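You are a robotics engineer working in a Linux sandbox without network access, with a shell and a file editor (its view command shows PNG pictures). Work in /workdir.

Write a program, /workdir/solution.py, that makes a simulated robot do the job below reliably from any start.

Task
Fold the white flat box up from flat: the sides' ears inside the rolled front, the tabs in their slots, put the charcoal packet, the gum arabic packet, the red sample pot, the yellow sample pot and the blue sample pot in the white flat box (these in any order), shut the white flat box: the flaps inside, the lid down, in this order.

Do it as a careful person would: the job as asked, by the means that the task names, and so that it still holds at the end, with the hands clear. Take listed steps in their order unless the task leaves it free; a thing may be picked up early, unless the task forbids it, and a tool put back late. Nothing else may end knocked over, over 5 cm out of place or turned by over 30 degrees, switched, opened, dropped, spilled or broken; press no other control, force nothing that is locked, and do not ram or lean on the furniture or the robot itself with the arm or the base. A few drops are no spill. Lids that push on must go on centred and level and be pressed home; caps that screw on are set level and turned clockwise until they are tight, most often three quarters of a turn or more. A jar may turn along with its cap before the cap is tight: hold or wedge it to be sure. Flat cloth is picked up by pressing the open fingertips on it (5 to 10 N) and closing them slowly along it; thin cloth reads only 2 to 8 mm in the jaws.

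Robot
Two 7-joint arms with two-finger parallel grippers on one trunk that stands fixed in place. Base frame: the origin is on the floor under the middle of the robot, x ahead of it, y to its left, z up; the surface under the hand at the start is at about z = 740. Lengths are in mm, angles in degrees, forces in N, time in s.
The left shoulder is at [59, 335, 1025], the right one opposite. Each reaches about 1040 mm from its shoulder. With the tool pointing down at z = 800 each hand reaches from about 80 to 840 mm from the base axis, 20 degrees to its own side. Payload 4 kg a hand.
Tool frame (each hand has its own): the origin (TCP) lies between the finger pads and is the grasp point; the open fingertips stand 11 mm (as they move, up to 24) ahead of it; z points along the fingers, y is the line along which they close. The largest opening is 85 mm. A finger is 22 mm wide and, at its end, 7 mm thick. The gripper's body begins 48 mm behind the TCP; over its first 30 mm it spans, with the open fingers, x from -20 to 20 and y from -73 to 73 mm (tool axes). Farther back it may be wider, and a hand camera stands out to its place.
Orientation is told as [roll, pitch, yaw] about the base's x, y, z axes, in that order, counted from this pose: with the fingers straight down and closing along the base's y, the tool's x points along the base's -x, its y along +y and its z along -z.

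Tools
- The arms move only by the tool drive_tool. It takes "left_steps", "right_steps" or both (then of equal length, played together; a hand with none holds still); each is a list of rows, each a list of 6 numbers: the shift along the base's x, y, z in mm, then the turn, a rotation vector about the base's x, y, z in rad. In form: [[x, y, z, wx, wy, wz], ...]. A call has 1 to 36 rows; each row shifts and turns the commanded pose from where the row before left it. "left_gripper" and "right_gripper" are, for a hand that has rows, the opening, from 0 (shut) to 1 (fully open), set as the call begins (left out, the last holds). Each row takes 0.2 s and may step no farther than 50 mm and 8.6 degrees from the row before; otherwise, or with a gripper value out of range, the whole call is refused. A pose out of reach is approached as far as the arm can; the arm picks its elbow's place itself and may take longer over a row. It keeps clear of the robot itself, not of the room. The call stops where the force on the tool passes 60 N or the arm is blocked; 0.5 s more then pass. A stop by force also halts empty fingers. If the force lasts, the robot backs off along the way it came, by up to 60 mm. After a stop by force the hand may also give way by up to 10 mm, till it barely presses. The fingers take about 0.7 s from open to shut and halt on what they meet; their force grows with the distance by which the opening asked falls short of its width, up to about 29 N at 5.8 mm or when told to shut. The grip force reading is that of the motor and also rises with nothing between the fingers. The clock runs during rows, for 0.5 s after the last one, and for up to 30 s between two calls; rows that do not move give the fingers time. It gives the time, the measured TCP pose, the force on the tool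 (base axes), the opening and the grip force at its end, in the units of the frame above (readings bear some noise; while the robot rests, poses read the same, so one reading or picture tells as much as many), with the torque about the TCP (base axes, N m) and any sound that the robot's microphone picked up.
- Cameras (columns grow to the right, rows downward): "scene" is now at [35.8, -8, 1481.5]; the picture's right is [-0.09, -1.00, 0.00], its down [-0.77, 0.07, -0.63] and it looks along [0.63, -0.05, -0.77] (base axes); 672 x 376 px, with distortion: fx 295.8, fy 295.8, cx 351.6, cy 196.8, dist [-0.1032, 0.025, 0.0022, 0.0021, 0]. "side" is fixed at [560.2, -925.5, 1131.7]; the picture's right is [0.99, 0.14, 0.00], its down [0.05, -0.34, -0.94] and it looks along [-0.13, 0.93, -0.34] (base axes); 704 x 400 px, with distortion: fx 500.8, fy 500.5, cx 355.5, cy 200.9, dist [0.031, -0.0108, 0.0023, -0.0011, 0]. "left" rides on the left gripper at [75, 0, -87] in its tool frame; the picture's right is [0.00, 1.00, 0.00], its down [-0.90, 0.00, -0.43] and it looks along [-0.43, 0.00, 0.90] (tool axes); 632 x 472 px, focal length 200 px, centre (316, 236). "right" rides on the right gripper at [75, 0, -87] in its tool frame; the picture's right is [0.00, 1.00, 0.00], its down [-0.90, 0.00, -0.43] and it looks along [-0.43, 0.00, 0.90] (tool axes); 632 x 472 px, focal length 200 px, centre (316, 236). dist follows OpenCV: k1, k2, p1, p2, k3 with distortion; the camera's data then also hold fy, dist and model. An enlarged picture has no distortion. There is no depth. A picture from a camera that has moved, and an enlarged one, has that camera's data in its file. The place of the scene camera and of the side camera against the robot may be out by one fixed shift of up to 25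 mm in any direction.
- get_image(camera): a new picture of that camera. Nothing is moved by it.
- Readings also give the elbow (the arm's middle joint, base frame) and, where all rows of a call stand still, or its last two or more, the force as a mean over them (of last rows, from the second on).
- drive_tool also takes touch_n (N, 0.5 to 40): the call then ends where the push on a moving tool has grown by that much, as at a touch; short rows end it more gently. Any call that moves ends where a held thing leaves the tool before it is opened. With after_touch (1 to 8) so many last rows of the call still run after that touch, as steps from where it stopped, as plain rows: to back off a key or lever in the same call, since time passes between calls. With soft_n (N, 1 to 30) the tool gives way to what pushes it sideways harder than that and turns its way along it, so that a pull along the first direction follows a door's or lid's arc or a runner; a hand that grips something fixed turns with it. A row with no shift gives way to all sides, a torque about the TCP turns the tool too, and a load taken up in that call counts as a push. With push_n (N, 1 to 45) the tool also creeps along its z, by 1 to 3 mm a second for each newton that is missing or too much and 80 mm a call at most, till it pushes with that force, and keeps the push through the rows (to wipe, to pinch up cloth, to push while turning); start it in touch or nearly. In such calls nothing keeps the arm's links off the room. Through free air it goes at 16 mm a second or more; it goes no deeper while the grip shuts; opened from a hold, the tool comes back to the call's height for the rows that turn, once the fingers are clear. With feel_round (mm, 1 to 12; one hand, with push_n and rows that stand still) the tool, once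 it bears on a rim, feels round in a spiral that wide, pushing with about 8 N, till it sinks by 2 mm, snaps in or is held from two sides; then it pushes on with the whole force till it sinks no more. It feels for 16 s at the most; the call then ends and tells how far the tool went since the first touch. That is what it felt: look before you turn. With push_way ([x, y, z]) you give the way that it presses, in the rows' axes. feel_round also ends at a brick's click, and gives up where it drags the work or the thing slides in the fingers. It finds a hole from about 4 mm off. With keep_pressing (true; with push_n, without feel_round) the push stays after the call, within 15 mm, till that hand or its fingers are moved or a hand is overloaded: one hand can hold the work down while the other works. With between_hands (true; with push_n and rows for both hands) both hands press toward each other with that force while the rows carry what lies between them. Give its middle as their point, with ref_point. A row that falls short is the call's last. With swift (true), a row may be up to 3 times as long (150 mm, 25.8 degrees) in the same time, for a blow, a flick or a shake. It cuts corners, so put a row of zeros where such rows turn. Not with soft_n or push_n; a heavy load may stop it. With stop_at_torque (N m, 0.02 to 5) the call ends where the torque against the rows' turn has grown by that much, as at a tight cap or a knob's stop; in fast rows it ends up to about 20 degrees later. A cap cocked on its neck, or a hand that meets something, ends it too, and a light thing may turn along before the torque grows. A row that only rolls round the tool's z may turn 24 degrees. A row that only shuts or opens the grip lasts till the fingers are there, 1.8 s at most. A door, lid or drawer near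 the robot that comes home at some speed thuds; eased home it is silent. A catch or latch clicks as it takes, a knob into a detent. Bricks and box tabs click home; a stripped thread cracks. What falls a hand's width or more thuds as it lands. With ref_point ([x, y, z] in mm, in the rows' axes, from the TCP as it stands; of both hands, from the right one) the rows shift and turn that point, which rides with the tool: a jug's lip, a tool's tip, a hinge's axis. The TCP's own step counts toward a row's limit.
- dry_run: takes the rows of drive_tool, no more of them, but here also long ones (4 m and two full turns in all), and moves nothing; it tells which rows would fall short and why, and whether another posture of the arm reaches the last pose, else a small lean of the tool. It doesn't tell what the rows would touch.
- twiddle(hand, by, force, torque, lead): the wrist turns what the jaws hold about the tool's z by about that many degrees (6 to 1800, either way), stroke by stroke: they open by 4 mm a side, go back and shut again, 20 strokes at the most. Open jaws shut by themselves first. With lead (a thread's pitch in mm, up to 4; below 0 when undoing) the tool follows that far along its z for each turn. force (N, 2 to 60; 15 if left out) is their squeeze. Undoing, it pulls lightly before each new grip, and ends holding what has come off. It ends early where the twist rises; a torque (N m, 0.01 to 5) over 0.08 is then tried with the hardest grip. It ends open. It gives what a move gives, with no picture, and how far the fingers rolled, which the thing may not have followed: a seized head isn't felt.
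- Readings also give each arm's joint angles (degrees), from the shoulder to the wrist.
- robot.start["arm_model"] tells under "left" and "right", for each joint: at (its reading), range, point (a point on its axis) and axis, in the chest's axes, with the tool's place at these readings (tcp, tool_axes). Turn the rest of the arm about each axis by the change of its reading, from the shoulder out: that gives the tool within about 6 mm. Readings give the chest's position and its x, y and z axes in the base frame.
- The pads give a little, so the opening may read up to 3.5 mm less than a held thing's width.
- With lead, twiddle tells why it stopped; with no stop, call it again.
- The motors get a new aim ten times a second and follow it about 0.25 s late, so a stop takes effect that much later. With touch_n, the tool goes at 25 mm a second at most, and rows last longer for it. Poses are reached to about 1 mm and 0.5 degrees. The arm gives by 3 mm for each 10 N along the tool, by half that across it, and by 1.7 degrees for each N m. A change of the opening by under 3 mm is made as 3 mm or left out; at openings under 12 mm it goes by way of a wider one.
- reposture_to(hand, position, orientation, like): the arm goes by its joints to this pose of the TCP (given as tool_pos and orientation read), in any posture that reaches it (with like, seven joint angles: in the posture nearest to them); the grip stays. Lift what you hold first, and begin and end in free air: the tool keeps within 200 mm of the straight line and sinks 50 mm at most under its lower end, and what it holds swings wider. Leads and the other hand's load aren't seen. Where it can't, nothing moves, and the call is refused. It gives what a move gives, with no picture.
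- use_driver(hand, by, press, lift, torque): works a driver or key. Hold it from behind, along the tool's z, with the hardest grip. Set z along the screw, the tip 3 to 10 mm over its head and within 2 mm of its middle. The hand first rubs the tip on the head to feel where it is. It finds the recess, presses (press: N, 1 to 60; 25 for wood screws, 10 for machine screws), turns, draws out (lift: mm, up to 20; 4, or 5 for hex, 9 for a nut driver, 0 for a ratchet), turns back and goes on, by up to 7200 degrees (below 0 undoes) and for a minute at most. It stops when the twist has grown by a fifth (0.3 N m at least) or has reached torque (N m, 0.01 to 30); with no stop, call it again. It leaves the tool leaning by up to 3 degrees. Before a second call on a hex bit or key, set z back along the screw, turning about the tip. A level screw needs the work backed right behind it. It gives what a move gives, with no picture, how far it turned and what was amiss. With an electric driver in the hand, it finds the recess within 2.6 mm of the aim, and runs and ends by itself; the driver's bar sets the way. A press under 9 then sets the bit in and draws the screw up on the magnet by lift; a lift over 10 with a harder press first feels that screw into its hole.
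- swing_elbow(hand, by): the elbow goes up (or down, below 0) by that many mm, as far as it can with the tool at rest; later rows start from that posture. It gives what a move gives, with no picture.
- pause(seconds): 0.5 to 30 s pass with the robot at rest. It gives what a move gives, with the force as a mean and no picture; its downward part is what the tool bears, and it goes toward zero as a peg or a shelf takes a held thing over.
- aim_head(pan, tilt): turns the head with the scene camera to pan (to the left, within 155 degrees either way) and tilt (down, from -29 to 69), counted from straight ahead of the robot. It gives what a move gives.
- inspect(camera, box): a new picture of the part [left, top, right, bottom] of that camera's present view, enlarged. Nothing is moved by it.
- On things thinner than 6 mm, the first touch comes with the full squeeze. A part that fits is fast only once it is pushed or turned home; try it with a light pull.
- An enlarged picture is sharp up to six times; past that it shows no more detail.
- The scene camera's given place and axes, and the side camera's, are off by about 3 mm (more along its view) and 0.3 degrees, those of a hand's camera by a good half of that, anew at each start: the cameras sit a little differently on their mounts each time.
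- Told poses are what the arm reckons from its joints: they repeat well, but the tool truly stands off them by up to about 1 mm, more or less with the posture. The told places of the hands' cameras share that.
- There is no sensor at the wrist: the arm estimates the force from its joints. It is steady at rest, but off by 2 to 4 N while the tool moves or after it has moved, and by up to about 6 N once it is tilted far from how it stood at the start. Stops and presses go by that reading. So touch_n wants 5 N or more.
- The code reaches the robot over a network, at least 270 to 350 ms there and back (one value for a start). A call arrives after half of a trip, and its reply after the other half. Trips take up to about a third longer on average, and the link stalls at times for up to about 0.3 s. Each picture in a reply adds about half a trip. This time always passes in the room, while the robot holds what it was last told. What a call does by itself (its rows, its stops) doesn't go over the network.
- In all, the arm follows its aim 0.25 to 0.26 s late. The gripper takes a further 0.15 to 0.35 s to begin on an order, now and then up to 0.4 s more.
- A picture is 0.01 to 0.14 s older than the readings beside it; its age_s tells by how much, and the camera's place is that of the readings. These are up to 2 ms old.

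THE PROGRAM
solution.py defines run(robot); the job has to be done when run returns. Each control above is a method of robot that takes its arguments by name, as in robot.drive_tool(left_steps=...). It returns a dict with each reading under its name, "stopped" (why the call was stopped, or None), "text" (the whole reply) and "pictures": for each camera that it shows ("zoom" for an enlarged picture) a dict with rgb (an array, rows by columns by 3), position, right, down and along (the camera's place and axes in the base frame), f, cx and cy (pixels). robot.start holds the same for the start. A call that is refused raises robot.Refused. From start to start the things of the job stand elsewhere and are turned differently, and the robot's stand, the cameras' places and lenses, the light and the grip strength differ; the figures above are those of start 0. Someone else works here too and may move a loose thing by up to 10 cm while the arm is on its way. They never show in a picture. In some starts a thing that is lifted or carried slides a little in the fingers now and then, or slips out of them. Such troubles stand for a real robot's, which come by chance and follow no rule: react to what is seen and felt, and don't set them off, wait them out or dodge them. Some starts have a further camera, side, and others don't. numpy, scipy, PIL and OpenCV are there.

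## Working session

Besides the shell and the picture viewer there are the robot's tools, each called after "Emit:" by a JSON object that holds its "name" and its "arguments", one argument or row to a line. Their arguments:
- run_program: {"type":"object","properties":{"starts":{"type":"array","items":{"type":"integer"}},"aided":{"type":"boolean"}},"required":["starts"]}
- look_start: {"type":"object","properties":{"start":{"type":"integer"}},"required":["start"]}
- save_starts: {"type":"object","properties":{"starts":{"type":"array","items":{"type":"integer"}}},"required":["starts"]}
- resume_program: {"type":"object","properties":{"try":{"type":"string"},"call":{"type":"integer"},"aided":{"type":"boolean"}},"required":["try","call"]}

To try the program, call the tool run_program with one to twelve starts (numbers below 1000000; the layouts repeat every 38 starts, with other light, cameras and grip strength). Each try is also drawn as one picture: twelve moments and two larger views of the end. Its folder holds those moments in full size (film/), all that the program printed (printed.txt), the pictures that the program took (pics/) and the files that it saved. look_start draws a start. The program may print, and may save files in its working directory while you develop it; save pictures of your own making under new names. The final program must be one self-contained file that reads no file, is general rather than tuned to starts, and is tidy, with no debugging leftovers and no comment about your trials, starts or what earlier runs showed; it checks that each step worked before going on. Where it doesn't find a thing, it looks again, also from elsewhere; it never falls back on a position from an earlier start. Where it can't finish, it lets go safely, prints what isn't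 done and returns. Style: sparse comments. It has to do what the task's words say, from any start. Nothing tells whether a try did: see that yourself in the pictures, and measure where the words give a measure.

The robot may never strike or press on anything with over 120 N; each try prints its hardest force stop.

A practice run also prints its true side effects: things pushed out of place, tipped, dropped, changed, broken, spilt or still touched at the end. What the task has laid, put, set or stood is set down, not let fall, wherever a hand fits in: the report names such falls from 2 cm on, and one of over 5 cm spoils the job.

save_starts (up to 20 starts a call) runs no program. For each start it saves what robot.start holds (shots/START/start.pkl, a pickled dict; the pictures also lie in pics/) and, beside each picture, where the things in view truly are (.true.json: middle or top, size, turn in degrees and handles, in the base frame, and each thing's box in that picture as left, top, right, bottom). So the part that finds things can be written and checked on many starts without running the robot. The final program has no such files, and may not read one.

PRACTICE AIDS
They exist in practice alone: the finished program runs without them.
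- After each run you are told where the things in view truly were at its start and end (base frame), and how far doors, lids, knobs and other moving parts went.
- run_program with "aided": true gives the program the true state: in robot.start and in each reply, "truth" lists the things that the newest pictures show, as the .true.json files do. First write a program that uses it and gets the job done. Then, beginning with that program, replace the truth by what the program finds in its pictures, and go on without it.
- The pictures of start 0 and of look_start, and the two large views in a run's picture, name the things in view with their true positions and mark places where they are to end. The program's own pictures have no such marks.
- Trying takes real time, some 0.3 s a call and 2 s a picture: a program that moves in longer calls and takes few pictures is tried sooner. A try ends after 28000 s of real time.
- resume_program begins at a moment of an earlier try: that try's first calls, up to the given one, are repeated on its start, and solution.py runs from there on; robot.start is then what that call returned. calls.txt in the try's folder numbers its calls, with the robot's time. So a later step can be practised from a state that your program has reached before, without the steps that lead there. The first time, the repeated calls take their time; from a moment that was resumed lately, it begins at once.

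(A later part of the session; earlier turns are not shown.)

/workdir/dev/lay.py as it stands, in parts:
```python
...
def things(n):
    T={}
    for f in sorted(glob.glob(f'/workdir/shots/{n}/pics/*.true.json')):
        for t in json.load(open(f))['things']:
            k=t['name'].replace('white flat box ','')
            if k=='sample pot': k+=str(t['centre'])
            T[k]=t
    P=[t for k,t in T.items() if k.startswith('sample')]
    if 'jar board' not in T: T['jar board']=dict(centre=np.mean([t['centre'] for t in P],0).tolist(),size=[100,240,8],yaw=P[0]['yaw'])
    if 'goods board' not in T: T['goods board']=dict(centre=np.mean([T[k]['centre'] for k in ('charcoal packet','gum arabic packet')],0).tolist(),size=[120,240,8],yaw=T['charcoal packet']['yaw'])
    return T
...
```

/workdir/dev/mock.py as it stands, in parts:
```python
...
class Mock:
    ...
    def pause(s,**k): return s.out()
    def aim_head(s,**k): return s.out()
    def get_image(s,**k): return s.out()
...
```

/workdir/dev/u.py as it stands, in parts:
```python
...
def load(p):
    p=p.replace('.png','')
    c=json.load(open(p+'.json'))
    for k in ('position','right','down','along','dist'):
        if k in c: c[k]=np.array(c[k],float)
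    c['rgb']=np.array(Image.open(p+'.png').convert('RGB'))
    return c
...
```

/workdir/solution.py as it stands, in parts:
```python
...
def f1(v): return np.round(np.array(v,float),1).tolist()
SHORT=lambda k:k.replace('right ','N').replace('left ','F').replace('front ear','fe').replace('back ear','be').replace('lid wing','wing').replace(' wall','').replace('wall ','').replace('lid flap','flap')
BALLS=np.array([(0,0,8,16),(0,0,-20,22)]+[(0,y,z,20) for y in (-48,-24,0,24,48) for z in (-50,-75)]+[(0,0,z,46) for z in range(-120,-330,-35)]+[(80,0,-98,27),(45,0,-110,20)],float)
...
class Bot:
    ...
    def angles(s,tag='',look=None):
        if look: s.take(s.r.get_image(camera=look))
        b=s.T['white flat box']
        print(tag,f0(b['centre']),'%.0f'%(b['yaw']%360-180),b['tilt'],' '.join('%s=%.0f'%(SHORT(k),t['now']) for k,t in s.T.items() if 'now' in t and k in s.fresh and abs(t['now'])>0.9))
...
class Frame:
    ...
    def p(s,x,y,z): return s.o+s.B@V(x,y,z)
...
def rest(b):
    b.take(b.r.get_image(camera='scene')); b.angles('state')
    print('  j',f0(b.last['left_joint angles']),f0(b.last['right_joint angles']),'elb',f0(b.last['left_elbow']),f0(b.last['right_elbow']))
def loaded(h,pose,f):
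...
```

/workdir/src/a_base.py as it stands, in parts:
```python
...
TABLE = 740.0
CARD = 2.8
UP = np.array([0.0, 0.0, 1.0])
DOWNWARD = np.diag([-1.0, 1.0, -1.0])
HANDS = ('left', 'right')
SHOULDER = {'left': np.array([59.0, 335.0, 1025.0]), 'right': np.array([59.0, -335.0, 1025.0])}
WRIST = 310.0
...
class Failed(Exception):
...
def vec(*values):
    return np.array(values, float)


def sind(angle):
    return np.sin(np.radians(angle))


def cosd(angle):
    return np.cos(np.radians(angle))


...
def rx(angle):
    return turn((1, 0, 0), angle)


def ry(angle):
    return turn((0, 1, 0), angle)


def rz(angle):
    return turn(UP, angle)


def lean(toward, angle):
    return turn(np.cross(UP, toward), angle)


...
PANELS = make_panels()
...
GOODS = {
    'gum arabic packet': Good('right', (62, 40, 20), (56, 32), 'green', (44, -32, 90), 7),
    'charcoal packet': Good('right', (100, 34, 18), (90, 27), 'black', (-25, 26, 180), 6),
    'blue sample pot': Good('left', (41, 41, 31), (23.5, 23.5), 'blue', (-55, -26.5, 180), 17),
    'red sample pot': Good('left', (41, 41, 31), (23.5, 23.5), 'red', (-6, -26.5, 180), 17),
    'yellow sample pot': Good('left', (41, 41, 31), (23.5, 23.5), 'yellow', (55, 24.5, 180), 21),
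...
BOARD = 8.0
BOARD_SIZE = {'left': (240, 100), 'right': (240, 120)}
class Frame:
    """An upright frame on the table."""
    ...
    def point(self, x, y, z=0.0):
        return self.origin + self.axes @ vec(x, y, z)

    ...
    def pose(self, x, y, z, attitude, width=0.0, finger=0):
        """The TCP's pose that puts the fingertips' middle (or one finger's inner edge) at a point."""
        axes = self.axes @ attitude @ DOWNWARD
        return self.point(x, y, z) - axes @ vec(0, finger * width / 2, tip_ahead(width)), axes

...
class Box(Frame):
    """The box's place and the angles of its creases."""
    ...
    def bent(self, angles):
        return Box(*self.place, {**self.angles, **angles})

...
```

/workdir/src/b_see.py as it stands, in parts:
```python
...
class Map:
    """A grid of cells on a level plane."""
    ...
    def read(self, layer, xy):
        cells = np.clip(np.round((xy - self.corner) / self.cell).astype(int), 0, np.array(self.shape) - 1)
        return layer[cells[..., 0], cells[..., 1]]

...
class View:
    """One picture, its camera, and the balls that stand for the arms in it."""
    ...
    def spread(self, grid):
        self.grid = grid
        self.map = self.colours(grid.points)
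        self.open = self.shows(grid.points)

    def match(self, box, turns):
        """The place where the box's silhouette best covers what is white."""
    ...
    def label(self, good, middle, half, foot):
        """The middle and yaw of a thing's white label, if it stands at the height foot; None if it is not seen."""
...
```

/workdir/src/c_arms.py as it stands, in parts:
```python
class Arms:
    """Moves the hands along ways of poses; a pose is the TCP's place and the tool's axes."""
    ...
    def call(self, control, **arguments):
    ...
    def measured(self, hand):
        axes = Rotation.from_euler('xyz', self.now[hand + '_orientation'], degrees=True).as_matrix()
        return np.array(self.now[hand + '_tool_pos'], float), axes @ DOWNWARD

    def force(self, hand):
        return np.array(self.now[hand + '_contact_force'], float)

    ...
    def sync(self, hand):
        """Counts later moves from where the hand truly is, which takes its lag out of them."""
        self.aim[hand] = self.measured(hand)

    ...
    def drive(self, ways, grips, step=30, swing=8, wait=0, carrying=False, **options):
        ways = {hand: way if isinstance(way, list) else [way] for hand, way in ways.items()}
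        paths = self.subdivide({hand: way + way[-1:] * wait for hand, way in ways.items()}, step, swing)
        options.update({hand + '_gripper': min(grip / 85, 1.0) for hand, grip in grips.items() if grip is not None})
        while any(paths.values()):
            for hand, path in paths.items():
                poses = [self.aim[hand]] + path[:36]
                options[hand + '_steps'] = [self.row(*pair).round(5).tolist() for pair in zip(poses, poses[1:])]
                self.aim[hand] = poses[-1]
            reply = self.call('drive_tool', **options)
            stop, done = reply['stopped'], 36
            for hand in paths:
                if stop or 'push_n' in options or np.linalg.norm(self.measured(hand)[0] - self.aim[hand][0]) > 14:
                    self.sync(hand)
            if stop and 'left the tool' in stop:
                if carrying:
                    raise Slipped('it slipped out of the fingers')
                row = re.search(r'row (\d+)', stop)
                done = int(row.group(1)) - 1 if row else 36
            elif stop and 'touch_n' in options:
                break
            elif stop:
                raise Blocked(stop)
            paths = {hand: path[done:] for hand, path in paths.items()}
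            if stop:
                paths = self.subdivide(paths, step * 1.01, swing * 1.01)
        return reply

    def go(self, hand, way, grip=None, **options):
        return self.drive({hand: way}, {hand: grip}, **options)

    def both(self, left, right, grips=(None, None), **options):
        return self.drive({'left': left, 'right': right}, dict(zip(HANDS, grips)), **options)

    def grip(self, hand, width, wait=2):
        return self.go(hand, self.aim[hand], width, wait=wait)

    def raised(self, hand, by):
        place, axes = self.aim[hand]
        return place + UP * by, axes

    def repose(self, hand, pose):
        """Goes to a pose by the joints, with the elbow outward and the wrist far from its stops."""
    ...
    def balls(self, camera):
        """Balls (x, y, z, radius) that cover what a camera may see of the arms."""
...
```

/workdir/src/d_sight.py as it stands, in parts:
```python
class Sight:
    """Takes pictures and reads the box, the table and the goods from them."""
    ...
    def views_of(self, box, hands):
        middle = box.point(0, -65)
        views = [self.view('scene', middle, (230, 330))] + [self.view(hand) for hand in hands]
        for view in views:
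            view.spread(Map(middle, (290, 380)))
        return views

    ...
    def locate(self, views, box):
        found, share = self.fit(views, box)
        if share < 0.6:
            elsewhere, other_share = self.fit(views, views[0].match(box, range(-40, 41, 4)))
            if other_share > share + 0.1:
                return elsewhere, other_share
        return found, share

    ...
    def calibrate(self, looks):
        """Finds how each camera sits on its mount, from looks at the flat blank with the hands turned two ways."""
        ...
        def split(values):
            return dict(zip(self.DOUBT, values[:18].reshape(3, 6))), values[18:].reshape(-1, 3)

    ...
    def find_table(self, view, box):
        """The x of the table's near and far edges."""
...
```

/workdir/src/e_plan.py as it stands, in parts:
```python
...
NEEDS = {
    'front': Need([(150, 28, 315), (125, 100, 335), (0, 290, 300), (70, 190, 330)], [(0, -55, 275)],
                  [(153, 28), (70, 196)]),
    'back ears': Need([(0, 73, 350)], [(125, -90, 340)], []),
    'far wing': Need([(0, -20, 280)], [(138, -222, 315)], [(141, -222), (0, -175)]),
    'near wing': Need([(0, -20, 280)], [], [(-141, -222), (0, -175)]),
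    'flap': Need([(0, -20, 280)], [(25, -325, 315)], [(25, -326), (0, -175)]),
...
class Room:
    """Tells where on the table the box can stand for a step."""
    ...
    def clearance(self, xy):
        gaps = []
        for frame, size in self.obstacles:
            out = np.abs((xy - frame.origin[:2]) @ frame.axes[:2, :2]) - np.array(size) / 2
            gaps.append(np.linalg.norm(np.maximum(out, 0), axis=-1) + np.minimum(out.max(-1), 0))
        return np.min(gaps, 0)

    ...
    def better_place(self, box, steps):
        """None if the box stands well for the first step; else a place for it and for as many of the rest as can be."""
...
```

```bash
cd /workdir/src; cat > f_job.py <<'E'


HOLDING = {'left': rx(-30) @ rz(180), 'right': rx(30) @ rz(-90)}
SIDES = {'near': -1, 'far': 1}
LATCHED = {'front': 90, 'top': 82, 'inner': 98, 'near side': 89, 'far side': 89,
           'near front ear': 90, 'far front ear': 90}


def loaded(hand, pose, force):
    """The pose to ask for so that the yielding arm presses down at this one with that force."""
    place, axes = pose
    outward = (place - SHOULDER[hand]) * (1, 1, 0)
    return place - force * (0.5 * UP + 0.2 * outward / np.linalg.norm(outward)), axes


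def outer_finger(attitude, out):
    """Which finger (+1 or -1 along the tool's y) stands farther along a direction."""
    return np.sign((attitude @ DOWNWARD)[:, 1] @ out)


def on_lid(back, lid, along, off=0.0):
    """Y and z of a point on the lid, or off it toward its inner side, at these crease angles."""
    def way(angle):
        return vec(-cosd(angle), sind(angle))
    return vec(-76.5, CARD / 2) + 51 * way(back) + along * way(back + lid) + off * way(back + lid + 90)


class Job:

    def __init__(self, robot):
        self.arms = Arms(robot)
        self.sight = Sight(self.arms)
        self.box = None
        self.boards = []
        self.goods = {}
        self.holder = None
        self.carrier = None

    def insist(self, what, attempt, *arguments):
        """Makes up to three attempts at a step, each of which checks its own result."""
        for _ in range(3):
            try:
                if attempt(*arguments):
                    return
            except (Blocked, Slipped) as trouble:
                print(f'{what}: {trouble}')
                self.let_go()
        raise Failed(f'could not {what}')

    def let_go(self):
        """Sets down what is carried, eases the grips and lifts both hands."""
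        arms = self.arms
        self.holder = None
        for hand in HANDS:
            arms.sync(hand)
            if hand == self.carrier:
                self.carrier = None
                arms.go(hand, arms.raised(hand, -150), touch_n=6)
            arms.grip(hand, max(arms.width(hand) + 8, 20))
            arms.go(hand, arms.raised(hand, max(TABLE + 140 - arms.aim[hand][0][2], 10)), step=20)

    # Looking

    def stand_back(self, hand):
        side = 1 if hand == 'left' else -1
        self.arms.go(hand, self.arms.raised(hand, max(TABLE + 230 - self.arms.aim[hand][0][2], 1)), step=45)
        self.arms.repose(hand, (vec(560, side * 260, TABLE + 290), self.arms.aim[hand][1]))

    def look(self, *hands):
        """Finds the box anew; gives the views."""
        for attempt in range(3):
            views = self.sight.views_of(self.box, HANDS if attempt else hands)
            box, share = self.sight.locate(views, self.box)
            if share > 0.4:
                self.box = box
                return views
            for hand in HANDS:
                if attempt and hand != self.holder:
                    self.stand_back(hand)
        raise Failed('the box is not where it can be seen')

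    def has_moved(self):
        before = self.box
        self.look()
        return np.abs((self.box.place - before.place) * (1, 1, 2)).max() > 9

    def crease(self, name, expected, *hands, lowest=0):
        """Looks at a crease that has just been worked; gives its angle."""
        self.box = self.box.bent({name: expected})
        views = self.look(*hands)
        angle = self.sight.angle(views, self.box, name, np.arange(lowest, 111, 4.0))
        self.box = self.box.bent({name: angle})
        return angle

    def survey(self):
        arms, sight = self.arms, self.sight
        arms.call('aim_head', pan=0, tilt=54)
        looks = []
        for yaw, x, z in ((0, 570, 300), (180, 590, 280)):
            for hand, side in zip(HANDS, (1, -1)):
                arms.repose(hand, (vec(x, side * 180, TABLE + z), rz(yaw) @ DOWNWARD))
            arms.both(arms.aim['left'], arms.aim['right'], grips=(0, 0), wait=3)
            wide = sight.view('scene')
            wide.spread(Map((600, 0), (380, 600)))
            box = wide.match(Box(600, 0, 0), range(-60, 61, 4))
            looks.append((sight.views_of(box, HANDS), box))
        self.box = sight.calibrate(looks)
        sight.find_table(sight.view('scene'), self.box)
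        self.find_goods(GOODS)
        for hand in HANDS:
            places = np.array([self.goods[name].place for name, good in GOODS.items() if good.hand == hand])
            along = np.linalg.svd(places[:, :2] - places[:, :2].mean(0))[2][0]
            self.boards.append((Frame(*places[:, :2].mean(0), np.degrees(np.arctan2(*along[::-1]))), BOARD_SIZE[hand]))

    def find_goods(self, names):
        """Finds these things anywhere on the table, from the head and, where need be, from the hands."""
        missing = set(names)
        for attempt in range(3):
            for hand, side in zip(HANDS, (1, -1)):
                sought = [name for name in missing if GOODS[name].hand == hand]
                if not sought:
                    continue
                middle = vec(np.mean(self.sight.table), self.box.origin[1] + (310 if side > 0 else -390), TABLE)
                if attempt:
                    self.stand_back(hand)
                if attempt == 2:
                    self.arms.repose(hand, (middle + (-20, 0, 260), rz(180) @ DOWNWARD))
                view = self.sight.view(hand if attempt == 2 else 'scene', middle, (260, 280))
                for name in sought:
                    found = view.label(GOODS[name], middle, 330, BOARD)
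                    if found:
                        self.goods[name] = Frame(*found[0][:2], found[1])
                        missing.remove(name)
        if missing:
            raise Failed('not found: ' + ', '.join(sorted(missing)))

    # Holding and shifting the box

    def hold(self, hand, x, y, preload=(0, 0)):
        """Pins the card to the table with a closed, leaning hand, drawn against the push that is to come."""
        arms, attitude = self.arms, HOLDING[hand]
        z = 3 + 10 * abs(attitude[2, 0])
        self.release()
        for _ in range(3):
            arms.go(hand, self.box.pose(x, y, 85, attitude), 0, step=45)
            if self.has_moved():
                continue
            arms.go(hand, self.box.pose(x, y, z + 4, attitude))
            arms.sync(hand)
            arms.go(hand, loaded(hand, self.box.pose(x, y, z + 3, attitude), 36), step=6)
            self.holder = hand
            for shift in {(0, 0): 0, tuple(preload): 0}:
                place, axes = arms.aim[hand]
                arms.go(hand, (place + self.box.axes @ vec(*shift, 0), axes), wait=2,
                        push_n=36, push_way=[0, 0, -1], keep_pressing=True)
            if not self.has_moved():
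                return
            self.release()
        raise Failed('the box does not stay in its place')

    def release(self):
        if self.holder:
            hand, self.holder = self.holder, None
            place, axes = self.arms.aim[hand]
            self.arms.go(hand, [(place + UP * 25, axes), (place + UP * 85, axes),
                                (place + UP * 40 - axes[:, 2] * 110, axes)])
            self.arms.sync(hand)

    def pinch(self, x, y, attitude, thickness):
        """Takes a standing wall in the left hand."""
        arms = self.arms
        arms.go('left', self.box.pose(x, y, 85, attitude, 40), 40, step=45)
        self.look()
        arms.go('left', [self.box.pose(x, y, z, attitude, 40) for z in (70, 22)])
        arms.go('left', self.box.pose(x, y, 22, attitude, thickness), 0, wait=2)
        return abs(arms.width('left') - thickness) < 2.5

    def unpinch(self):
        self.arms.grip('left', 34)
        self.arms.go('left', self.arms.raised('left', 70))

    def make_room(self, steps):
        """Slides the box, by a standing wall, to where the hands can do the next steps."""
        grasp = (-89, 20, rz(270), CARD) if steps[0] == 'front' else (0, 73, rz(180), 9.7)
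        room = Room(self.sight.table, self.boards + [(self.goods[name], GOODS[name].size[:2]) for name in self.goods])
        if room.better_place(self.box, steps) is None:
            return True
        self.release()
        self.arms.go('right', (self.box.point(0, -220, 150), self.arms.aim['right'][1]), step=45)
        if not self.pinch(*grasp):
            self.unpinch()
            return False
        place = room.better_place(self.box, steps)
        if place is not None:
            way = [Frame(*between).pose(*grasp[:2], 22, *grasp[2:]) for between in np.linspace(self.box.place, place, 5)]
            self.arms.go('left', way[1:], step=14, swing=3, wait=1)
            self.box = Box(*place, self.box.angles)
        self.unpinch()
        return not self.has_moved()

    # Folding

    def pry(self, hand, at, out, length, force, top):
        """Lifts a flat panel by pushing on its edge; gives how far the edge lies from where it was seen."""
        arms = self.arms
        inward = -self.box.axes @ out
        pushing = dict(push_way=inward.tolist(), push_n=force)
        for _ in range(3):
            arms.go(hand, at(length + 9, 8))
            arms.sync(hand)
            arms.go(hand, at(length + 6, -1.5), step=5)
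            arms.go(hand, at(length - 7, -1.5), step=4.5, wait=2, **pushing)
            place, axes = arms.aim[hand]
            offset = (at(length, 0)[0] - place) @ inward
            arms.go(hand, [(place + inward * (length - np.sqrt(length ** 2 - z ** 2)) + UP * (z + 2), axes)
                           for z in np.arange(0, length * top, 2.2)], **pushing)
            bearing = -arms.force(hand) @ inward
            arms.go(hand, at(length + 10, arms.aim[hand][0][2] - at(length, 0)[0][2]), step=12)
            arms.sync(hand)
            if bearing > 5:
                return offset
            pushing['push_n'] += 2
        return 0.0

    def fold(self, hand, name, along, length, yaw, to, radius, press=0, width=60, force=14, top=0.64):
        """Swings a panel over with the outer finger; with press, flat down, so that it stays upright afterwards."""
        arms = self.arms
        out = vec(*PANELS[name][2], 0)
        crease = vec(*PANELS[name][1], 0) + along * np.abs(out[[1, 0, 2]])
        attitude = lean(out, 5.5) @ rz(yaw)

        def at(r, z):
            return self.box.pose(*crease + out * r + UP * z, attitude, width, outer_finger(attitude, out))

        def arc(angle):
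            return at(radius * cosd(angle) - 1.6 * sind(angle), 1.4 + radius * sind(angle) + 1.1 * cosd(angle))

        arms.go(hand, at(length + 10, 85), width, step=45)
        if self.box.angles.get(name, 0) < 15:
            crease += out * self.pry(hand, at, out, length, force, top)
        way = [at(length + 8, 2), at(length - 5, 2)]
        way += [at(length * cosd(a) - 7, length * sind(a) - 5) for a in (15, 25, 35, 45)]
        way += [at(length * cosd(60) - 5, length * sind(60) - 10), at(length * cosd(75) - 3, radius)]
        way += [arc(a) for a in np.linspace(90, to, int((to - 90) / 15) + 2)]
        if press:
            way += [loaded(hand, arc(a), f) for a, f in ((145, 15), (155, 20), (161, press))]
        arms.go(hand, way, step=10, wait=2)
        way = [arc(a) for a in np.arange(to + (15 if press else -20), 85, -25)]
        arms.go(hand, way + [at(6 if press else 24, radius + 8), at(8 if press else 30, length + 35)], step=20)

    def raise_side(self, side):
        sx = SIDES[side]
        self.arms.repose('left', self.box.pose(sx * 110, 130, 120, rz(270)))
        self.hold('right', 0, -48, (5 * sx, 0))
        self.fold('left', side + ' side', 28, 51.3, 270, 132, 38, press=27)
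        self.box = self.box.bent({side + ' front ear': -35, side + ' back ear': -35})
        if self.crease(side + ' side', 82, 'left') > 72:
            return True
        self.box = self.box.bent({side + ' front ear': 0, side + ' back ear': 0})
        return False

    def tuck_ear(self, hand, side, end):
        """Sweeps an ear in with one finger and squeezes it against its side, so that it stays square."""
        arms, sx, sy = self.arms, SIDES[side], 1 if end == 'front' else -1
        attitude = rz(-90 * sy)
        finger = -outer_finger(attitude, vec(sx, 0, 0))

        def at(x, y, z=22, width=34):
            return self.box.pose(sx * x, sy * y, z, attitude, width, finger)

        def arc(angle, z=22):
            normal = vec(cosd(angle), sind(angle))
            x, y = vec(97, 73.2) + 36 * vec(-sind(angle), cosd(angle)) + (np.abs(normal) @ (8, 11) + 1.4) * normal
            return at(x, y, z)

        arms.go(hand, arc(-70, 85), 34, step=45)
        arms.go(hand, arc(-70))
        arms.go(hand, [arc(a) for a in range(-50, 71, 20)] + [at(68, 40)], step=16)
        arms.go(hand, at(71, 40, width=20), 20, wait=2)
        arms.go(hand, [at(70, 60, width=20), at(69, 100, width=20), at(69, 100, 85, 20)], step=20)
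        return self.crease(f'{side} {end} ear', 86, hand, lowest=-60) > 64

    def tuck_front_ear(self, side):
        if not self.holder:
            self.hold('right', 0, -48)
        return self.tuck_ear('left', side, 'front')

    def tuck_back_ear(self, side):
        if abs(self.arms.width('left') - 9.7) > 2.5 and not self.pinch(0, 73, rz(180), 9.7):
            self.unpinch()
            return False
        self.look()
        return self.tuck_ear('right', side, 'back')

    def crease_top(self):
        """Bends the front's outer part up beforehand, so that it leads into the box when the front is raised."""
        arms, out = self.arms, vec(0, 1, 0)
        self.release()
        arms.repose('left', self.box.pose(70, 220, 110, rz(180)))
        if self.box.angles.get('top', 0) < 25:
            self.hold('right', -12, 100, (0, 3))
            self.fold('left', 'top', 70, 55.4, 180, 90, 38, width=48, force=12, top=0.7)
            self.box = self.box.bent({'top': 35})
        arms.go('left', self.box.pose(20, 210, 90, lean(out, 20) @ rz(180)), 0)
        self.hold('right', 0, -36)

        def at(y, z, slant):
            return self.box.pose(0, y, z, lean(out, slant) @ rz(180))

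        def arc(angle, slant, gap=8):
            return at(128.5 + 40 * cosd(angle) + gap * sind(angle), 2.5 + 40 * sind(angle) - 1.4 * cosd(angle), slant)

        arms.go('left', [at(205, 50, 20), at(190, 22, 20)])
        arms.go('left', [at(165, 24, 20), arc(80, 20), arc(100, 20), arc(120, 16), arc(134, 12)], step=14, wait=1)
        arms.go('left', [arc(110, 10, 11), arc(75, 10, 15), at(165, 80, 10)], step=20)
        return self.crease('top', 66, 'left') > 54

    def roll_front(self):
        """Raises the front and squeezes its inner wall down over the ears till the tabs click into their slots."""
        arms, out, length = self.arms, vec(0, 1, 0), 52.5
        if not self.holder:
            self.hold('right', 0, -36)

        def at(y, z, slant, width=85, finger=-1):
            return self.box.pose(0, y, z, lean(out, slant) @ rz(180), width, finger)

        def arc(angle, r, slant, width=85):
            return at(76.5 + r * cosd(angle) - sind(angle), 1.4 + r * sind(angle) - 1.4 * cosd(angle), slant, width)

        if self.box.angles.get('front', 0) < 14:
            arms.go('left', at(138, 75, 4, 54, 0), 54, wait=1)
            arms.go('left', at(131.5, 30, 4, 54, 0))
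            arms.go('left', at(131.5, 27, 4, 0, 0), 0, wait=3)
            way = [at(79 + length * cosd(a) + 27 * sind(slant), length * sind(a) + 27 * cosd(slant), slant, 0, 0)
                   for a in (10, 20, 30, 42) for slant in [4 - 0.45 * a]]
            arms.go('left', way, step=8)
            arms.go('left', [arms.aim['left'], at(128, 52, 8, 85, 0)], 85, step=8)
        else:
            arms.go('left', [at(170, 130, 8), at(165, 60, 20)], 85)
        way = [at(148, 25, 25), at(140, 6, 25), at(124, 6, 25)]
        way += [at(68.5 + length * cosd(a), length * sind(a) - 6, slant) for a, slant in ((20, 25), (33, 30), (45, 38))]
        arms.go('left', way, step=12)
        arms.go('left', [arc(60, 43, 45), arc(76, 41, 52), arc(88, 38, 52)], step=10)
        for angle, r, slant, width in ((88, 38, 48, 42), (88, 38, 25, 38), (88, 34, 8, 32), (89, 28, 0, 26),
                                       (90, 18, 0, 26), (90, 10, 0, 26), (90, 8, 0, 20), (90, 8, 0, 14), (90, 8, 0, 0)):
            arms.go('left', arc(angle, r, slant, width), width, step=6, swing=4, wait=1 if width else 3)
        squeezed = arms.width('left') < 12
        arms.grip('left', 34, wait=3)
        arms.go('left', at(73, 110, 0, 34, 0))
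        self.box = self.box.bent(LATCHED)
        if self.crease('front', 90, 'left') > 80 and squeezed:
            return True
        self.box = self.box.bent({'top': 66, 'inner': 32})
        return False

    def bend_lid_part(self, name, to, least):
        """Folds a wing or the flap of the lid up; one that is pressed flat stays upright."""
        out = PANELS[name][2]
        along, length, yaw = (25, 42.4, 180) if name == 'flap' else (-222, 43.5, 90)
        press = 16 if to > 120 else 0
        self.arms.go('left', self.box.pose(0, -60, 120, HOLDING['left']), 0, step=45)
        self.arms.repose('right', self.box.pose(100 * out[0], -250 + 70 * out[1], 120, rz(yaw)))
        self.hold('left', 0, -175, (5 * out[0], 5 * out[1]))
        self.fold('right', name, along, length, yaw, to, 32, press)
        self.release()
        return self.crease(name, 92 if press else 50, 'right') > least

    def fold_box(self):
        arms, steps = self.arms, list(NEEDS)
        arms.repose('right', self.box.pose(0, -110, 130, HOLDING['right']))
        self.insist('raise the near side', self.raise_side, 'near')
        self.insist('shift the box', self.make_room, steps[:1])
        self.insist('raise the far side', self.raise_side, 'far')
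        for side in ('far', 'near'):
            self.insist(f'turn the {side} front ear in', self.tuck_front_ear, side)
        self.insist('bend the top of the front', self.crease_top)
        self.insist('roll the front and click its tabs home', self.roll_front)
        self.release()
        self.insist('shift the box', self.make_room, steps[1:])
        arms.repose('right', self.box.pose(40, -200, 130, rz(90)))
        for side in ('far', 'near'):
            self.insist(f'turn the {side} back ear in', self.tuck_back_ear, side)
        self.unpinch()
        for name, to, least in (('far wing', 132, 82), ('near wing', 98, 36), ('flap', 132, 78)):
            self.insist('shift the box', self.make_room, steps[steps.index(name):])
            self.insist(f"fold the lid's {name} up", self.bend_lid_part, name, to, least)
        self.insist('shift the box', self.make_room, steps[-1:])

    # Packing

    def grasp_attitude(self, name):
        """Across a packet; on a pot, where the fingers keep farthest from its neighbours. Leaning where far out."""
        good, thing = GOODS[name], self.goods[name]
        outward = (thing.origin - SHOULDER[good.hand]) * (1, 1, 0)
        distance = np.linalg.norm(outward)
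        slant = np.degrees(np.arcsin(np.clip((distance - 685) / WRIST, 0, 0.45)))
        if good.hand == 'right':
            return (thing.place[2] - 70) % 180 + 70, slant
        bearing = 180 + np.degrees(np.arctan2(outward[1], outward[0]))
        others = [(other, GOODS[key].size[:2]) for key, other in self.goods.items() if key != name]
        room = Room(self.sight.table, others + [(self.box, (184, 158))])

        def merit(yaw):
            fingers = thing.origin[:2] + np.outer((-40, 40), (-sind(yaw), cosd(yaw)))
            return min(room.clearance(fingers).min(), 22) - abs(yaw - bearing) * (0.02 + 0.05 * slant)

        return max(bearing + np.arange(-80, 81, 10), key=merit), slant

    def sight_good(self, name):
        """Measures a thing under the hand with two cameras; gives the height of its foot, or None if it has gone."""
        good, thing = GOODS[name], self.goods[name]
        close = self.sight.view(good.hand)
        found = close.label(good, thing.origin, 80, BOARD)
        if not found:
            return None
        far = self.sight.view('scene', thing.origin, (110, 110))
        second = far.label(good, thing.origin, 80, BOARD)

        def at_foot(view, point, foot):
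            return view.eye + (point - view.eye) * (TABLE + foot + good.size[2] - view.eye[2]) / (point[2] - view.eye[2])

        if second:
            foot = min((0.0, BOARD), key=lambda z: np.linalg.norm(at_foot(close, found[0], z) - at_foot(far, second[0], z)))
        else:
            foot = BOARD if Room(self.sight.table, self.boards).clearance(found[0][:2]) < 0 else 0.0
        self.goods[name] = Frame(*at_foot(close, found[0], foot)[:2], found[1])
        return foot

    def pick(self, name):
        """Lifts a thing; gives the hand's attitude to it, or None if it was not got."""
        arms, good = self.arms, GOODS[name]
        hand, width = good.hand, good.size[1]
        for _ in range(4):
            before = self.goods[name]
            yaw, slant = self.grasp_attitude(name)
            attitude = lean((SHOULDER[hand] - before.origin) * (1, 1, 0) / np.linalg.norm((SHOULDER[hand] - before.origin)[:2]),
                            slant) @ rz(yaw)
            arms.go(hand, Frame(*before.place[:2], 0).pose(0, 0, 100, attitude, width), width + 22, step=45, wait=1)
            foot = self.sight_good(name)
            if foot is None:
                self.find_goods([name])
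            elif np.linalg.norm(self.goods[name].origin - before.origin) < 15:
                break
        else:
            raise Failed(f'the {name} is not seen from close by')
        attitude = attitude @ rz(self.grasp_attitude(name)[0] - yaw)
        thing = Frame(*self.goods[name].place[:2], 0)
        arms.sync(hand)
        arms.go(hand, [thing.pose(0, 0, z, attitude, width) for z in (60, foot + good.pinch)], step=20)
        arms.grip(hand, 0, wait=3)
        if abs(arms.width(hand) - width) > 3.5:
            arms.grip(hand, width + 22)
            arms.go(hand, arms.raised(hand, 90))
            return None
        self.carrier = hand
        return ry(-np.degrees(np.arcsin(attitude[2, 0])))

    def pack(self, name):
        arms, good = self.arms, GOODS[name]
        hand, width, (x, y, yaw) = good.hand, good.size[1], good.slot
        self.look()
        pitch = self.pick(name)
        if pitch is None:
            return False
        if hand == 'right' and yaw + self.box.place[2] < 70:
            yaw += 180

        def over(z):
            return self.box.pose(x, y, z + good.pinch, rz(yaw) @ pitch, width)

        try:
            arms.go(hand, arms.raised(hand, 68), step=20, carrying=True)
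            arms.go(hand, over(76), step=35, wait=1, carrying=True)
            arms.sync(hand)
            arms.go(hand, over(16), step=15, carrying=True)
            arms.go(hand, over(2), step=5, wait=1, touch_n=8, carrying=True)
        except Slipped:
            self.carrier = None
            raise
        self.carrier = None
        arms.grip(hand, width + 5)
        arms.go(hand, over(95), step=20)
        self.goods[name] = Frame(*self.box.point(x, y)[:2], self.box.place[2] + yaw)
        found = self.sight.view(hand).label(good, self.goods[name].origin, 80, CARD)
        return bool(found) and np.linalg.norm(found[0][:2] - self.goods[name].origin[:2]) < 12

    def pack_all(self):
        arms = self.arms
        arms.repose('left', self.box.pose(0, 280, 150, rz(180)))
        self.find_goods(GOODS)
        for hand in reversed(HANDS):
            for name, good in GOODS.items():
                if good.hand == hand:
                    self.insist(f'put the {name} in the box', self.pack, name)
            arms.repose(hand, self.box.pose(20, 180 if hand == 'left' else -280, 150, rz(270 if hand == 'left' else 180)))

    # Shutting

    def lift_lid(self):
        """Raises the lid's end by its flap, so that a finger can get under it."""
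        arms = self.arms

        def by_flap(back, lid, slant):
            y, z = on_lid(back, lid, 143.1) + 17 * vec(sind(slant), cosd(slant))
            return self.box.pose(20, y, z, rx(-slant) @ rz(180))

        arms.go('right', [self.box.pose(20, -270, z, rz(180), 40) for z in (80, 20)], 40)
        arms.go('right', by_flap(0, 0, 0), 0, wait=2)
        arms.go('right', [by_flap(8, 4, 5), by_flap(20, 8, 12), by_flap(34, 11, 22), by_flap(47, 13, 32)], step=14)
        place, axes = arms.aim['right']
        arms.go('right', [(place, axes)] * 3 + [(place - axes[:, 2] * 30 + UP * 10, axes)], 85)
        self.box = self.box.bent({'flap': 77})

    def shut_lid(self):
        """The left hand pins the front and funnels the flap in; the right one swings the lid and tucks the near wing."""
        arms, funnel = self.arms, rx(-15) @ rz(270)
        self.look()
        box = self.box
        arms.go('left', [box.pose(0, 75, z, funnel) for z in (80, 58)], 0)
        arms.go('left', loaded('left', box.pose(0, 75, 54.6, funnel), 26), step=5, wait=1)
        self.lift_lid()

        def push(back, lid, slant, along=120):
            y, z = on_lid(back, lid, along, -1.4 - 11 * abs(cosd(back + lid + slant - 90)))
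            return box.pose(0, y, z, rx(slant) @ rz(-90))

        def span(lid, tilt, x, along=105):
            attitude = rx(40) @ ry(-tilt) @ rz(-90)
            y, z = on_lid(90, lid, along, -1.4 - 11 * abs(cosd(lid + 40)))
            return box.pose(x, y, z, attitude, 85, outer_finger(attitude, vec(1, 0, 0)))

        under = rx(50) @ rz(-90)
        arms.go('right', [box.pose(0, -330, 200, rx(20) @ rz(-130)), box.pose(0, -300, 50, under)], 0)
        arms.go('right', [box.pose(0, -290, 15, under), box.pose(0, -255, 15, under), push(25, 0, 50, 130),
                          push(42, 3, 50, 130), push(60, 6, 45, 125), push(78, 12, 40), push(88, 22, 40, 110),
                          push(90, 33, 40, 105)], step=16)
        arms.go('right', [span(33, 0, 0), span(33, 0, -10), span(33, 0, -48), span(33, 19, -48)], 85, step=10)
        arms.go('right', span(33, 19, 1), step=6)
        arms.go('right', [span(44, 19, 1), span(56, 19, 1)], step=5)
        arms.go('right', [span(56, 19, -15), span(56, -8, -15), span(56, -8, 42), span(56, 0, 42)], step=10)
        arms.go('right', [span(lid, 0, 42, 95) for lid in (66, 74, 80)], step=6)
        arms.go('left', [box.pose(0, 80, 75, funnel), box.pose(0, 220, 130, funnel)])
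        arms.go('right', [span(lid, 0, 42, 95) for lid in (88, 96)], step=5, wait=1)
        arms.go('right', arms.raised('right', 100), step=15)
        arms.go('right', box.pose(0, -220, 200, rx(20) @ rz(-90)))
        self.box = self.box.bent({'back': 90, 'flap': 91, 'near wing': 89, 'far wing': 90})
        return self.crease('lid', 90, 'right') > 84

    def shut_box(self):
        if not self.shut_lid():
            raise Failed('the lid does not stay down')


def run(robot):
    job = Job(robot)
    stages = [('find the things', job.survey), ('fold the box', job.fold_box),
              ('pack the box', job.pack_all), ('shut the box', job.shut_box)]
    for k, (_, stage) in enumerate(stages):
        try:
            stage()
        except Failed as trouble:
            print(f'Stopped: {trouble}. Not done:', ', '.join(name for name, _ in stages[k:]))
            try:
                job.let_go()
            except Failed as further:
                print(f'The hands could not be cleared: {further}')
            return
    print('The box is folded, packed and shut.')
E
cat > z_dev.py <<'E'


# ---------------- development wrapper ----------------
import pickle as _pk, time as _time, traceback as _tb
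_T = {}; _FRESH = set(); _N = [0]; _LOG = []
_NAMES = {'front': 'front wall', 'top': 'wall top', 'inner': 'inner wall', 'back': 'back wall', 'lid': 'lid', 'flap': 'lid flap'}
for _a, _b in (('near', 'right'), ('far', 'left')):
    _NAMES.update({_a + ' side': _b + ' side', _a + ' wing': _b + ' lid wing', _a + ' front ear': _b + ' front ear', _a + ' back ear': _b + ' back ear'})
def _short(k): return k if ' ' not in k else k[0].upper() + ''.join(w[0] for w in k.split()[1:])
def _f(v, n=0): return '(' + ' '.join('%.*f' % (n, x) for x in v) + ')'
_call = Arms.call
def _call2(self, control, **a):
    r = _call(self, control, **a); _N[0] += 1
    for t in r.get('truth') or []:
        k = t['name'].replace('white flat box ', '')
        if k == 'sample pot': continue
        _T[k] = t; _FRESH.add(k)
    if r.get('truth'): _T['pots'] = [t for t in r['truth'] if t['name'] == 'sample pot']
    for l in r.get('text', '').split('\n'):
        if any(k in l for k in ('reach', 'short', 'heard', 'clear')): print('   !', _N[0], l[:150])
    if r.get('stopped') and 'left the tool' not in r['stopped']: print('   stop', _N[0], r['stopped'][:110])
    if VERBOSE and control == 'drive_tool':
        print('     #%d' % _N[0], *['%s e%s F%s w%.1f' % (h[0], _f(self.measured(h)[0] - self.aim[h][0]), _f(self.force(h)), self.width(h)) for h in HANDS if h + '_steps' in a],
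              ' '.join('%s=%.0f' % (_short(k), _T[v]['now']) for k, v in _NAMES.items() if v in [t['name'].replace('white flat box ', '') for t in r.get('truth') or []] and abs(_T[v]['now']) > .9))
    return r
Arms.call = _call2
def _truth():
    if 'white flat box' not in _T: return None
    b = _T['white flat box']
    return Box(*b['centre'][:2], b['yaw'] % 360 - 180, {k: _T[v]['now'] for k, v in _NAMES.items() if v in _T and abs(_T[v]['now']) > .9})
_vo = Sight.views_of
def _vo2(self, box, hands):
    vs = _vo(self, box, hands); t = _truth()
    _LOG.append(dict(n=_N[0], place=box.place, angles=dict(box.angles), truth=t and (t.place, t.angles), table=self.table,
                     views=[(v.camera, {k: x for k, x in v.picture.items() if k != 'rgb'}, v.balls, v.error) for v in vs]))
    return vs
Sight.views_of = _vo2
_loc = Sight.locate
def _loc2(self, views, box):
    t0 = _time.process_time(); b, s = _loc(self, views, box); t = _truth()
    e = b.place - t.place if t else np.zeros(3)
    if VERBOSE or s < .6 or np.abs(e).max() > 2.5: print('   look', _N[0], _f(b.place, 1), 'err', _f(e, 1), 'share %.2f' % s, '%.1fs' % (_time.process_time() - t0))
    return b, s
Sight.locate = _loc2
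_cr = Job.crease
def _cr2(self, name, *a, **k):
    r = _cr(self, name, *a, **k); t = _truth()
    print('   %s %.0f' % (name, r), '(true %.0f)' % t.angles.get(name, 0) if t else '')
    return r
Job.crease = _cr2
_pry = Job.pry
def _pry2(self, *a):
    n = _N[0]; r = _pry(self, *a); print('   pry off %.1f tries %d' % (r, (_N[0] - n) // 5)); return r
Job.pry = _pry2
_sg = Job.sight_good
def _sg2(self, name):
    r = _sg(self, name); p = self.goods[name].place
    ts = [_T[name]] if name in _T else _T.get('pots', [])
    t = min(ts, key=lambda t: np.linalg.norm(p[:2] - t['centre'][:2])) if ts else None
    print('   sight', name, r, _f(p, 1), t and 'err ' + _f(p[:2] - t['centre'][:2], 1) + ' yaw %s foot %s' % (t['yaw'], t['foot_top_z'][0] - 740))
    return r
Job.sight_good = _sg2
def _state(j): return dict(place=j.box.place.tolist(), angles={k: float(v) for k, v in j.box.angles.items()}, errors={k: v.tolist() for k, v in j.sight.errors.items()}, table=[float(x) for x in j.sight.table],
                           boards=[(f.place.tolist(), s) for f, s in j.boards], goods={k: f.place.tolist() for k, f in j.goods.items()}, holder=j.holder)
_STATES = {}
def _mark(j, what):
    t = _truth(); A = j.arms.now
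    _STATES[_N[0]] = (what, _state(j))
    print('[%d t%.0f] %s' % (_N[0], A['clock'], what), _f(j.box.place), (' '.join('%s=%.0f' % (_short(k), v) for k, v in t.angles.items()) if t and VERBOSE else ''),
          *(['j7', _f([A[h + '_joint angles'][6] for h in HANDS]), 'elb', _f(A['left_elbow']), _f(A['right_elbow'])] if VERBOSE else []))
_ins = Job.insist
_SKIP = [0]
def _ins2(self, what, attempt, *a):
    if what != 'shift the box' or VERBOSE: _mark(self, what)
    def logged(*a):
        r = attempt(*a)
        if not r: print('   FAILED ATTEMPT', what)
        return r
    return _ins(self, what, logged, *a)
Job.insist = _ins2
_sb = Job.shut_box
def _sb2(self): _mark(self, 'shut'); return _sb(self)
Job.shut_box = _sb2
def restore(robot, s, n):
    j = Job(robot); _N[0] = n
    j.box = Box(*s['place'], s['angles']); j.sight.errors = {k: np.array(v) for k, v in s['errors'].items()}; j.sight.table = s['table']
    j.boards = [(Frame(*p), z) for p, z in s['boards']]; j.goods = {k: Frame(*p) for k, p in s['goods'].items()}; j.holder = s['holder']
    return j
_run = run
def run(robot):
    try:
        (experiment if 'experiment' in globals() else _run)(robot)
    except Exception:
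        print(_tb.format_exc()[-1500:])
    _pk.dump((_LOG, _STATES), open('log.pkl', 'wb'))
E
cat > mk.sh <<'E'
#!/bin/bash
# mk.sh clean | mk.sh dev VERBOSE [experiment.py]
cd /workdir/src
cat a_base.py b_see.py c_arms.py d_sight.py e_plan.py f_job.py > /workdir/solution.py
if [ "$1" = dev ]; then echo "VERBOSE=$2" >> /workdir/solution.py; cat z_dev.py $3 >> /workdir/solution.py; fi
python3 -m py_compile /workdir/solution.py && wc -l /workdir/solution.py
E
chmod +x mk.sh; ./mk.sh dev 1; python3 -m pyflakes /workdir/solution.py 2>&1 | head
cat > /tmp/t6.py <<'E'
import sys,pickle,time; sys.path.insert(0,'/workdir/dev')
exec(''.join(open('/workdir/src/'+f).read() for f in ('a_base.py','b_see.py','c_arms.py','d_sight.py')))
from lay import things
class R: pass
for n in range(0,38):
    r=R(); r.start=s=pickle.load(open(f'/workdir/shots/{n}/start.pkl','rb')); T=things(n); A=Arms(r); line='%2d'%n; t0=time.time()
    for name,g in GOODS.items():
        for c in ('scene',g.hand):
            v=View(c,s['pictures'][c],A.balls(c),np.zeros(6))
            f=v.label(g,vec(600,350 if g.hand=='left' else -350),330,8)
            ts=[t for k,t in T.items() if 'centre' in t and (k==name or 'pot' in name and k.startswith('sample'))]
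            if f: line+=' %s%s%.0f'%(name[:2],c[0],min(np.linalg.norm(f[0][:2]-t['centre'][:2]) for t in ts))
            else: line+=' %s%s-'%(name[:2],c[0])
    print(line,'%.1f'%(time.time()-t0))
E
python3 /tmp/t6.py
```

```text
1384 /workdir/solution.py
python3.13: No module named pyflakes
 0 gus- gur- chs- chr- bls18 bll3 res- rel6 yes- yel4 0.5
 1 gus- gur1 chs17 chr2 bls20 bll2 res23 rel1 yes- yel1 0.4
 2 gus- gur3 chs8 chr3 bls11 bll2 res12 rel2 yes11 yel2 0.5
 3 gus- gur2 chs- chr2 bls12 bll1 res14 rel1 yes- yel1 0.5
 4 gus19 gur4 chs21 chr3 bls18 bll2 res21 rel- yes21 yel2 0.5
 5 gus- gur1 chs14 chr1 bls9 bll2 res11 rel2 yes10 yel2 0.5
 6 gus- gur- chs11 chr- bls14 bll2 res16 rel3 yes- yel2 0.5
 7 gus- gur4 chs13 chr- bls8 bll1 res- rel- yes- yel2 0.5
 8 gus- gur4 chs9 chr4 bls10 bll8 res- rel- yes- yel- 0.5
 9 gus- gur- chs12 chr- bls10 bll4 res14 rel7 yes12 yel6 0.5
10 gus12 gur3 chs13 chr2 bls8 bll1 res8 rel2 yes8 yel1 0.5
11 gus- gur2 chs13 chr1 bls9 bll2 res11 rel2 yes10 yel2 0.5
12 gus- gur4 chs17 chr3 bls9 bll4 res11 rel3 yes10 yel3 0.5
13 gus- gur- chs- chr4 bls24 bll2 res23 rel2 yes- yel2 0.5
14 gus- gur- chs10 chr- bls11 bll3 res14 rel4 yes12 yel3 0.5
15 gus- gur- chs18 chr6 bls17 bll2 res20 rel1 yes- yel1 0.5
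16 gus- gur2 chs- chr- bls- bll2 res- rel5 yes- yel2 0.5
17 gus- gur- chs16 chr2 bls13 bll3 res- rel4 yes- yel4 0.4
18 gus- gur6 chs18 chr5 bls23 bll0 res28 rel- yes26 yel1 0.5
19 gus- gur- chs17 chr- bls7 bll3 res- rel4 yes- yel4 0.5
20 gus- gur1 chs11 chr2 bls12 bll2 res14 rel2 yes13 yel2 0.5
21 gus16 gur4 chs15 chr3 bls11 bll2 res12 rel2 yes- yel1 0.5
22 gus- gur2 chs- chr3 bls12 bll1 res13 rel2 yes- yel1 0.5
23 gus- gur- chs12 chr1 bls20 bll1 res19 rel1 yes20 yel1 0.5
24 gus- gur3 chs12 chr3 bls7 bll3 res7 rel3 yes- yel3 0.6
25 gus- gur3 chs8 chr3 bls7 bll2 res7 rel2 yes- yel2 0.5
26 gus- gur4 chs- chr5 bls- bll2 res9 rel3 yes- yel2 0.5
27 gus- gur- chs- chr- bls19 bll2 res21 rel3 yes20 yel2 0.5
28 gus- gur- chs11 chr- bls- bll3 res7 rel4 yes- yel4 0.5
29 gus- gur- chs- chr- bls16 bll2 res20 rel4 yes19 yel3 0.5
30 gus- gur- chs16 chr- bls11 bll1 res- rel1 yes- yel0 0.5
31 gus- gur- chs- chr5 bls- bll2 res- rel- yes- yel2 0.5
32 gus- gur- chs- chr0 bls9 bll2 res10 rel3 yes- yel3 0.5
33 gus- gur- chs- chr3 bls12 bll4 res- rel5 yes- yel5 0.5
34 gus- gur- chs11 chr2 bls21 bll3 res24 rel3 yes22 yel2 0.6
35 gus- gur- chs25 chr1 bls18 bll1 res20 rel- yes- yel2 0.5
36 gus- gur- chs5 chr3 bls15 bll3 res16 rel4 yes- yel3 0.5
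37 gus- gur2 chs14 chr2 bls3 bll2 res6 rel3 yes4 yel2 0.5
```

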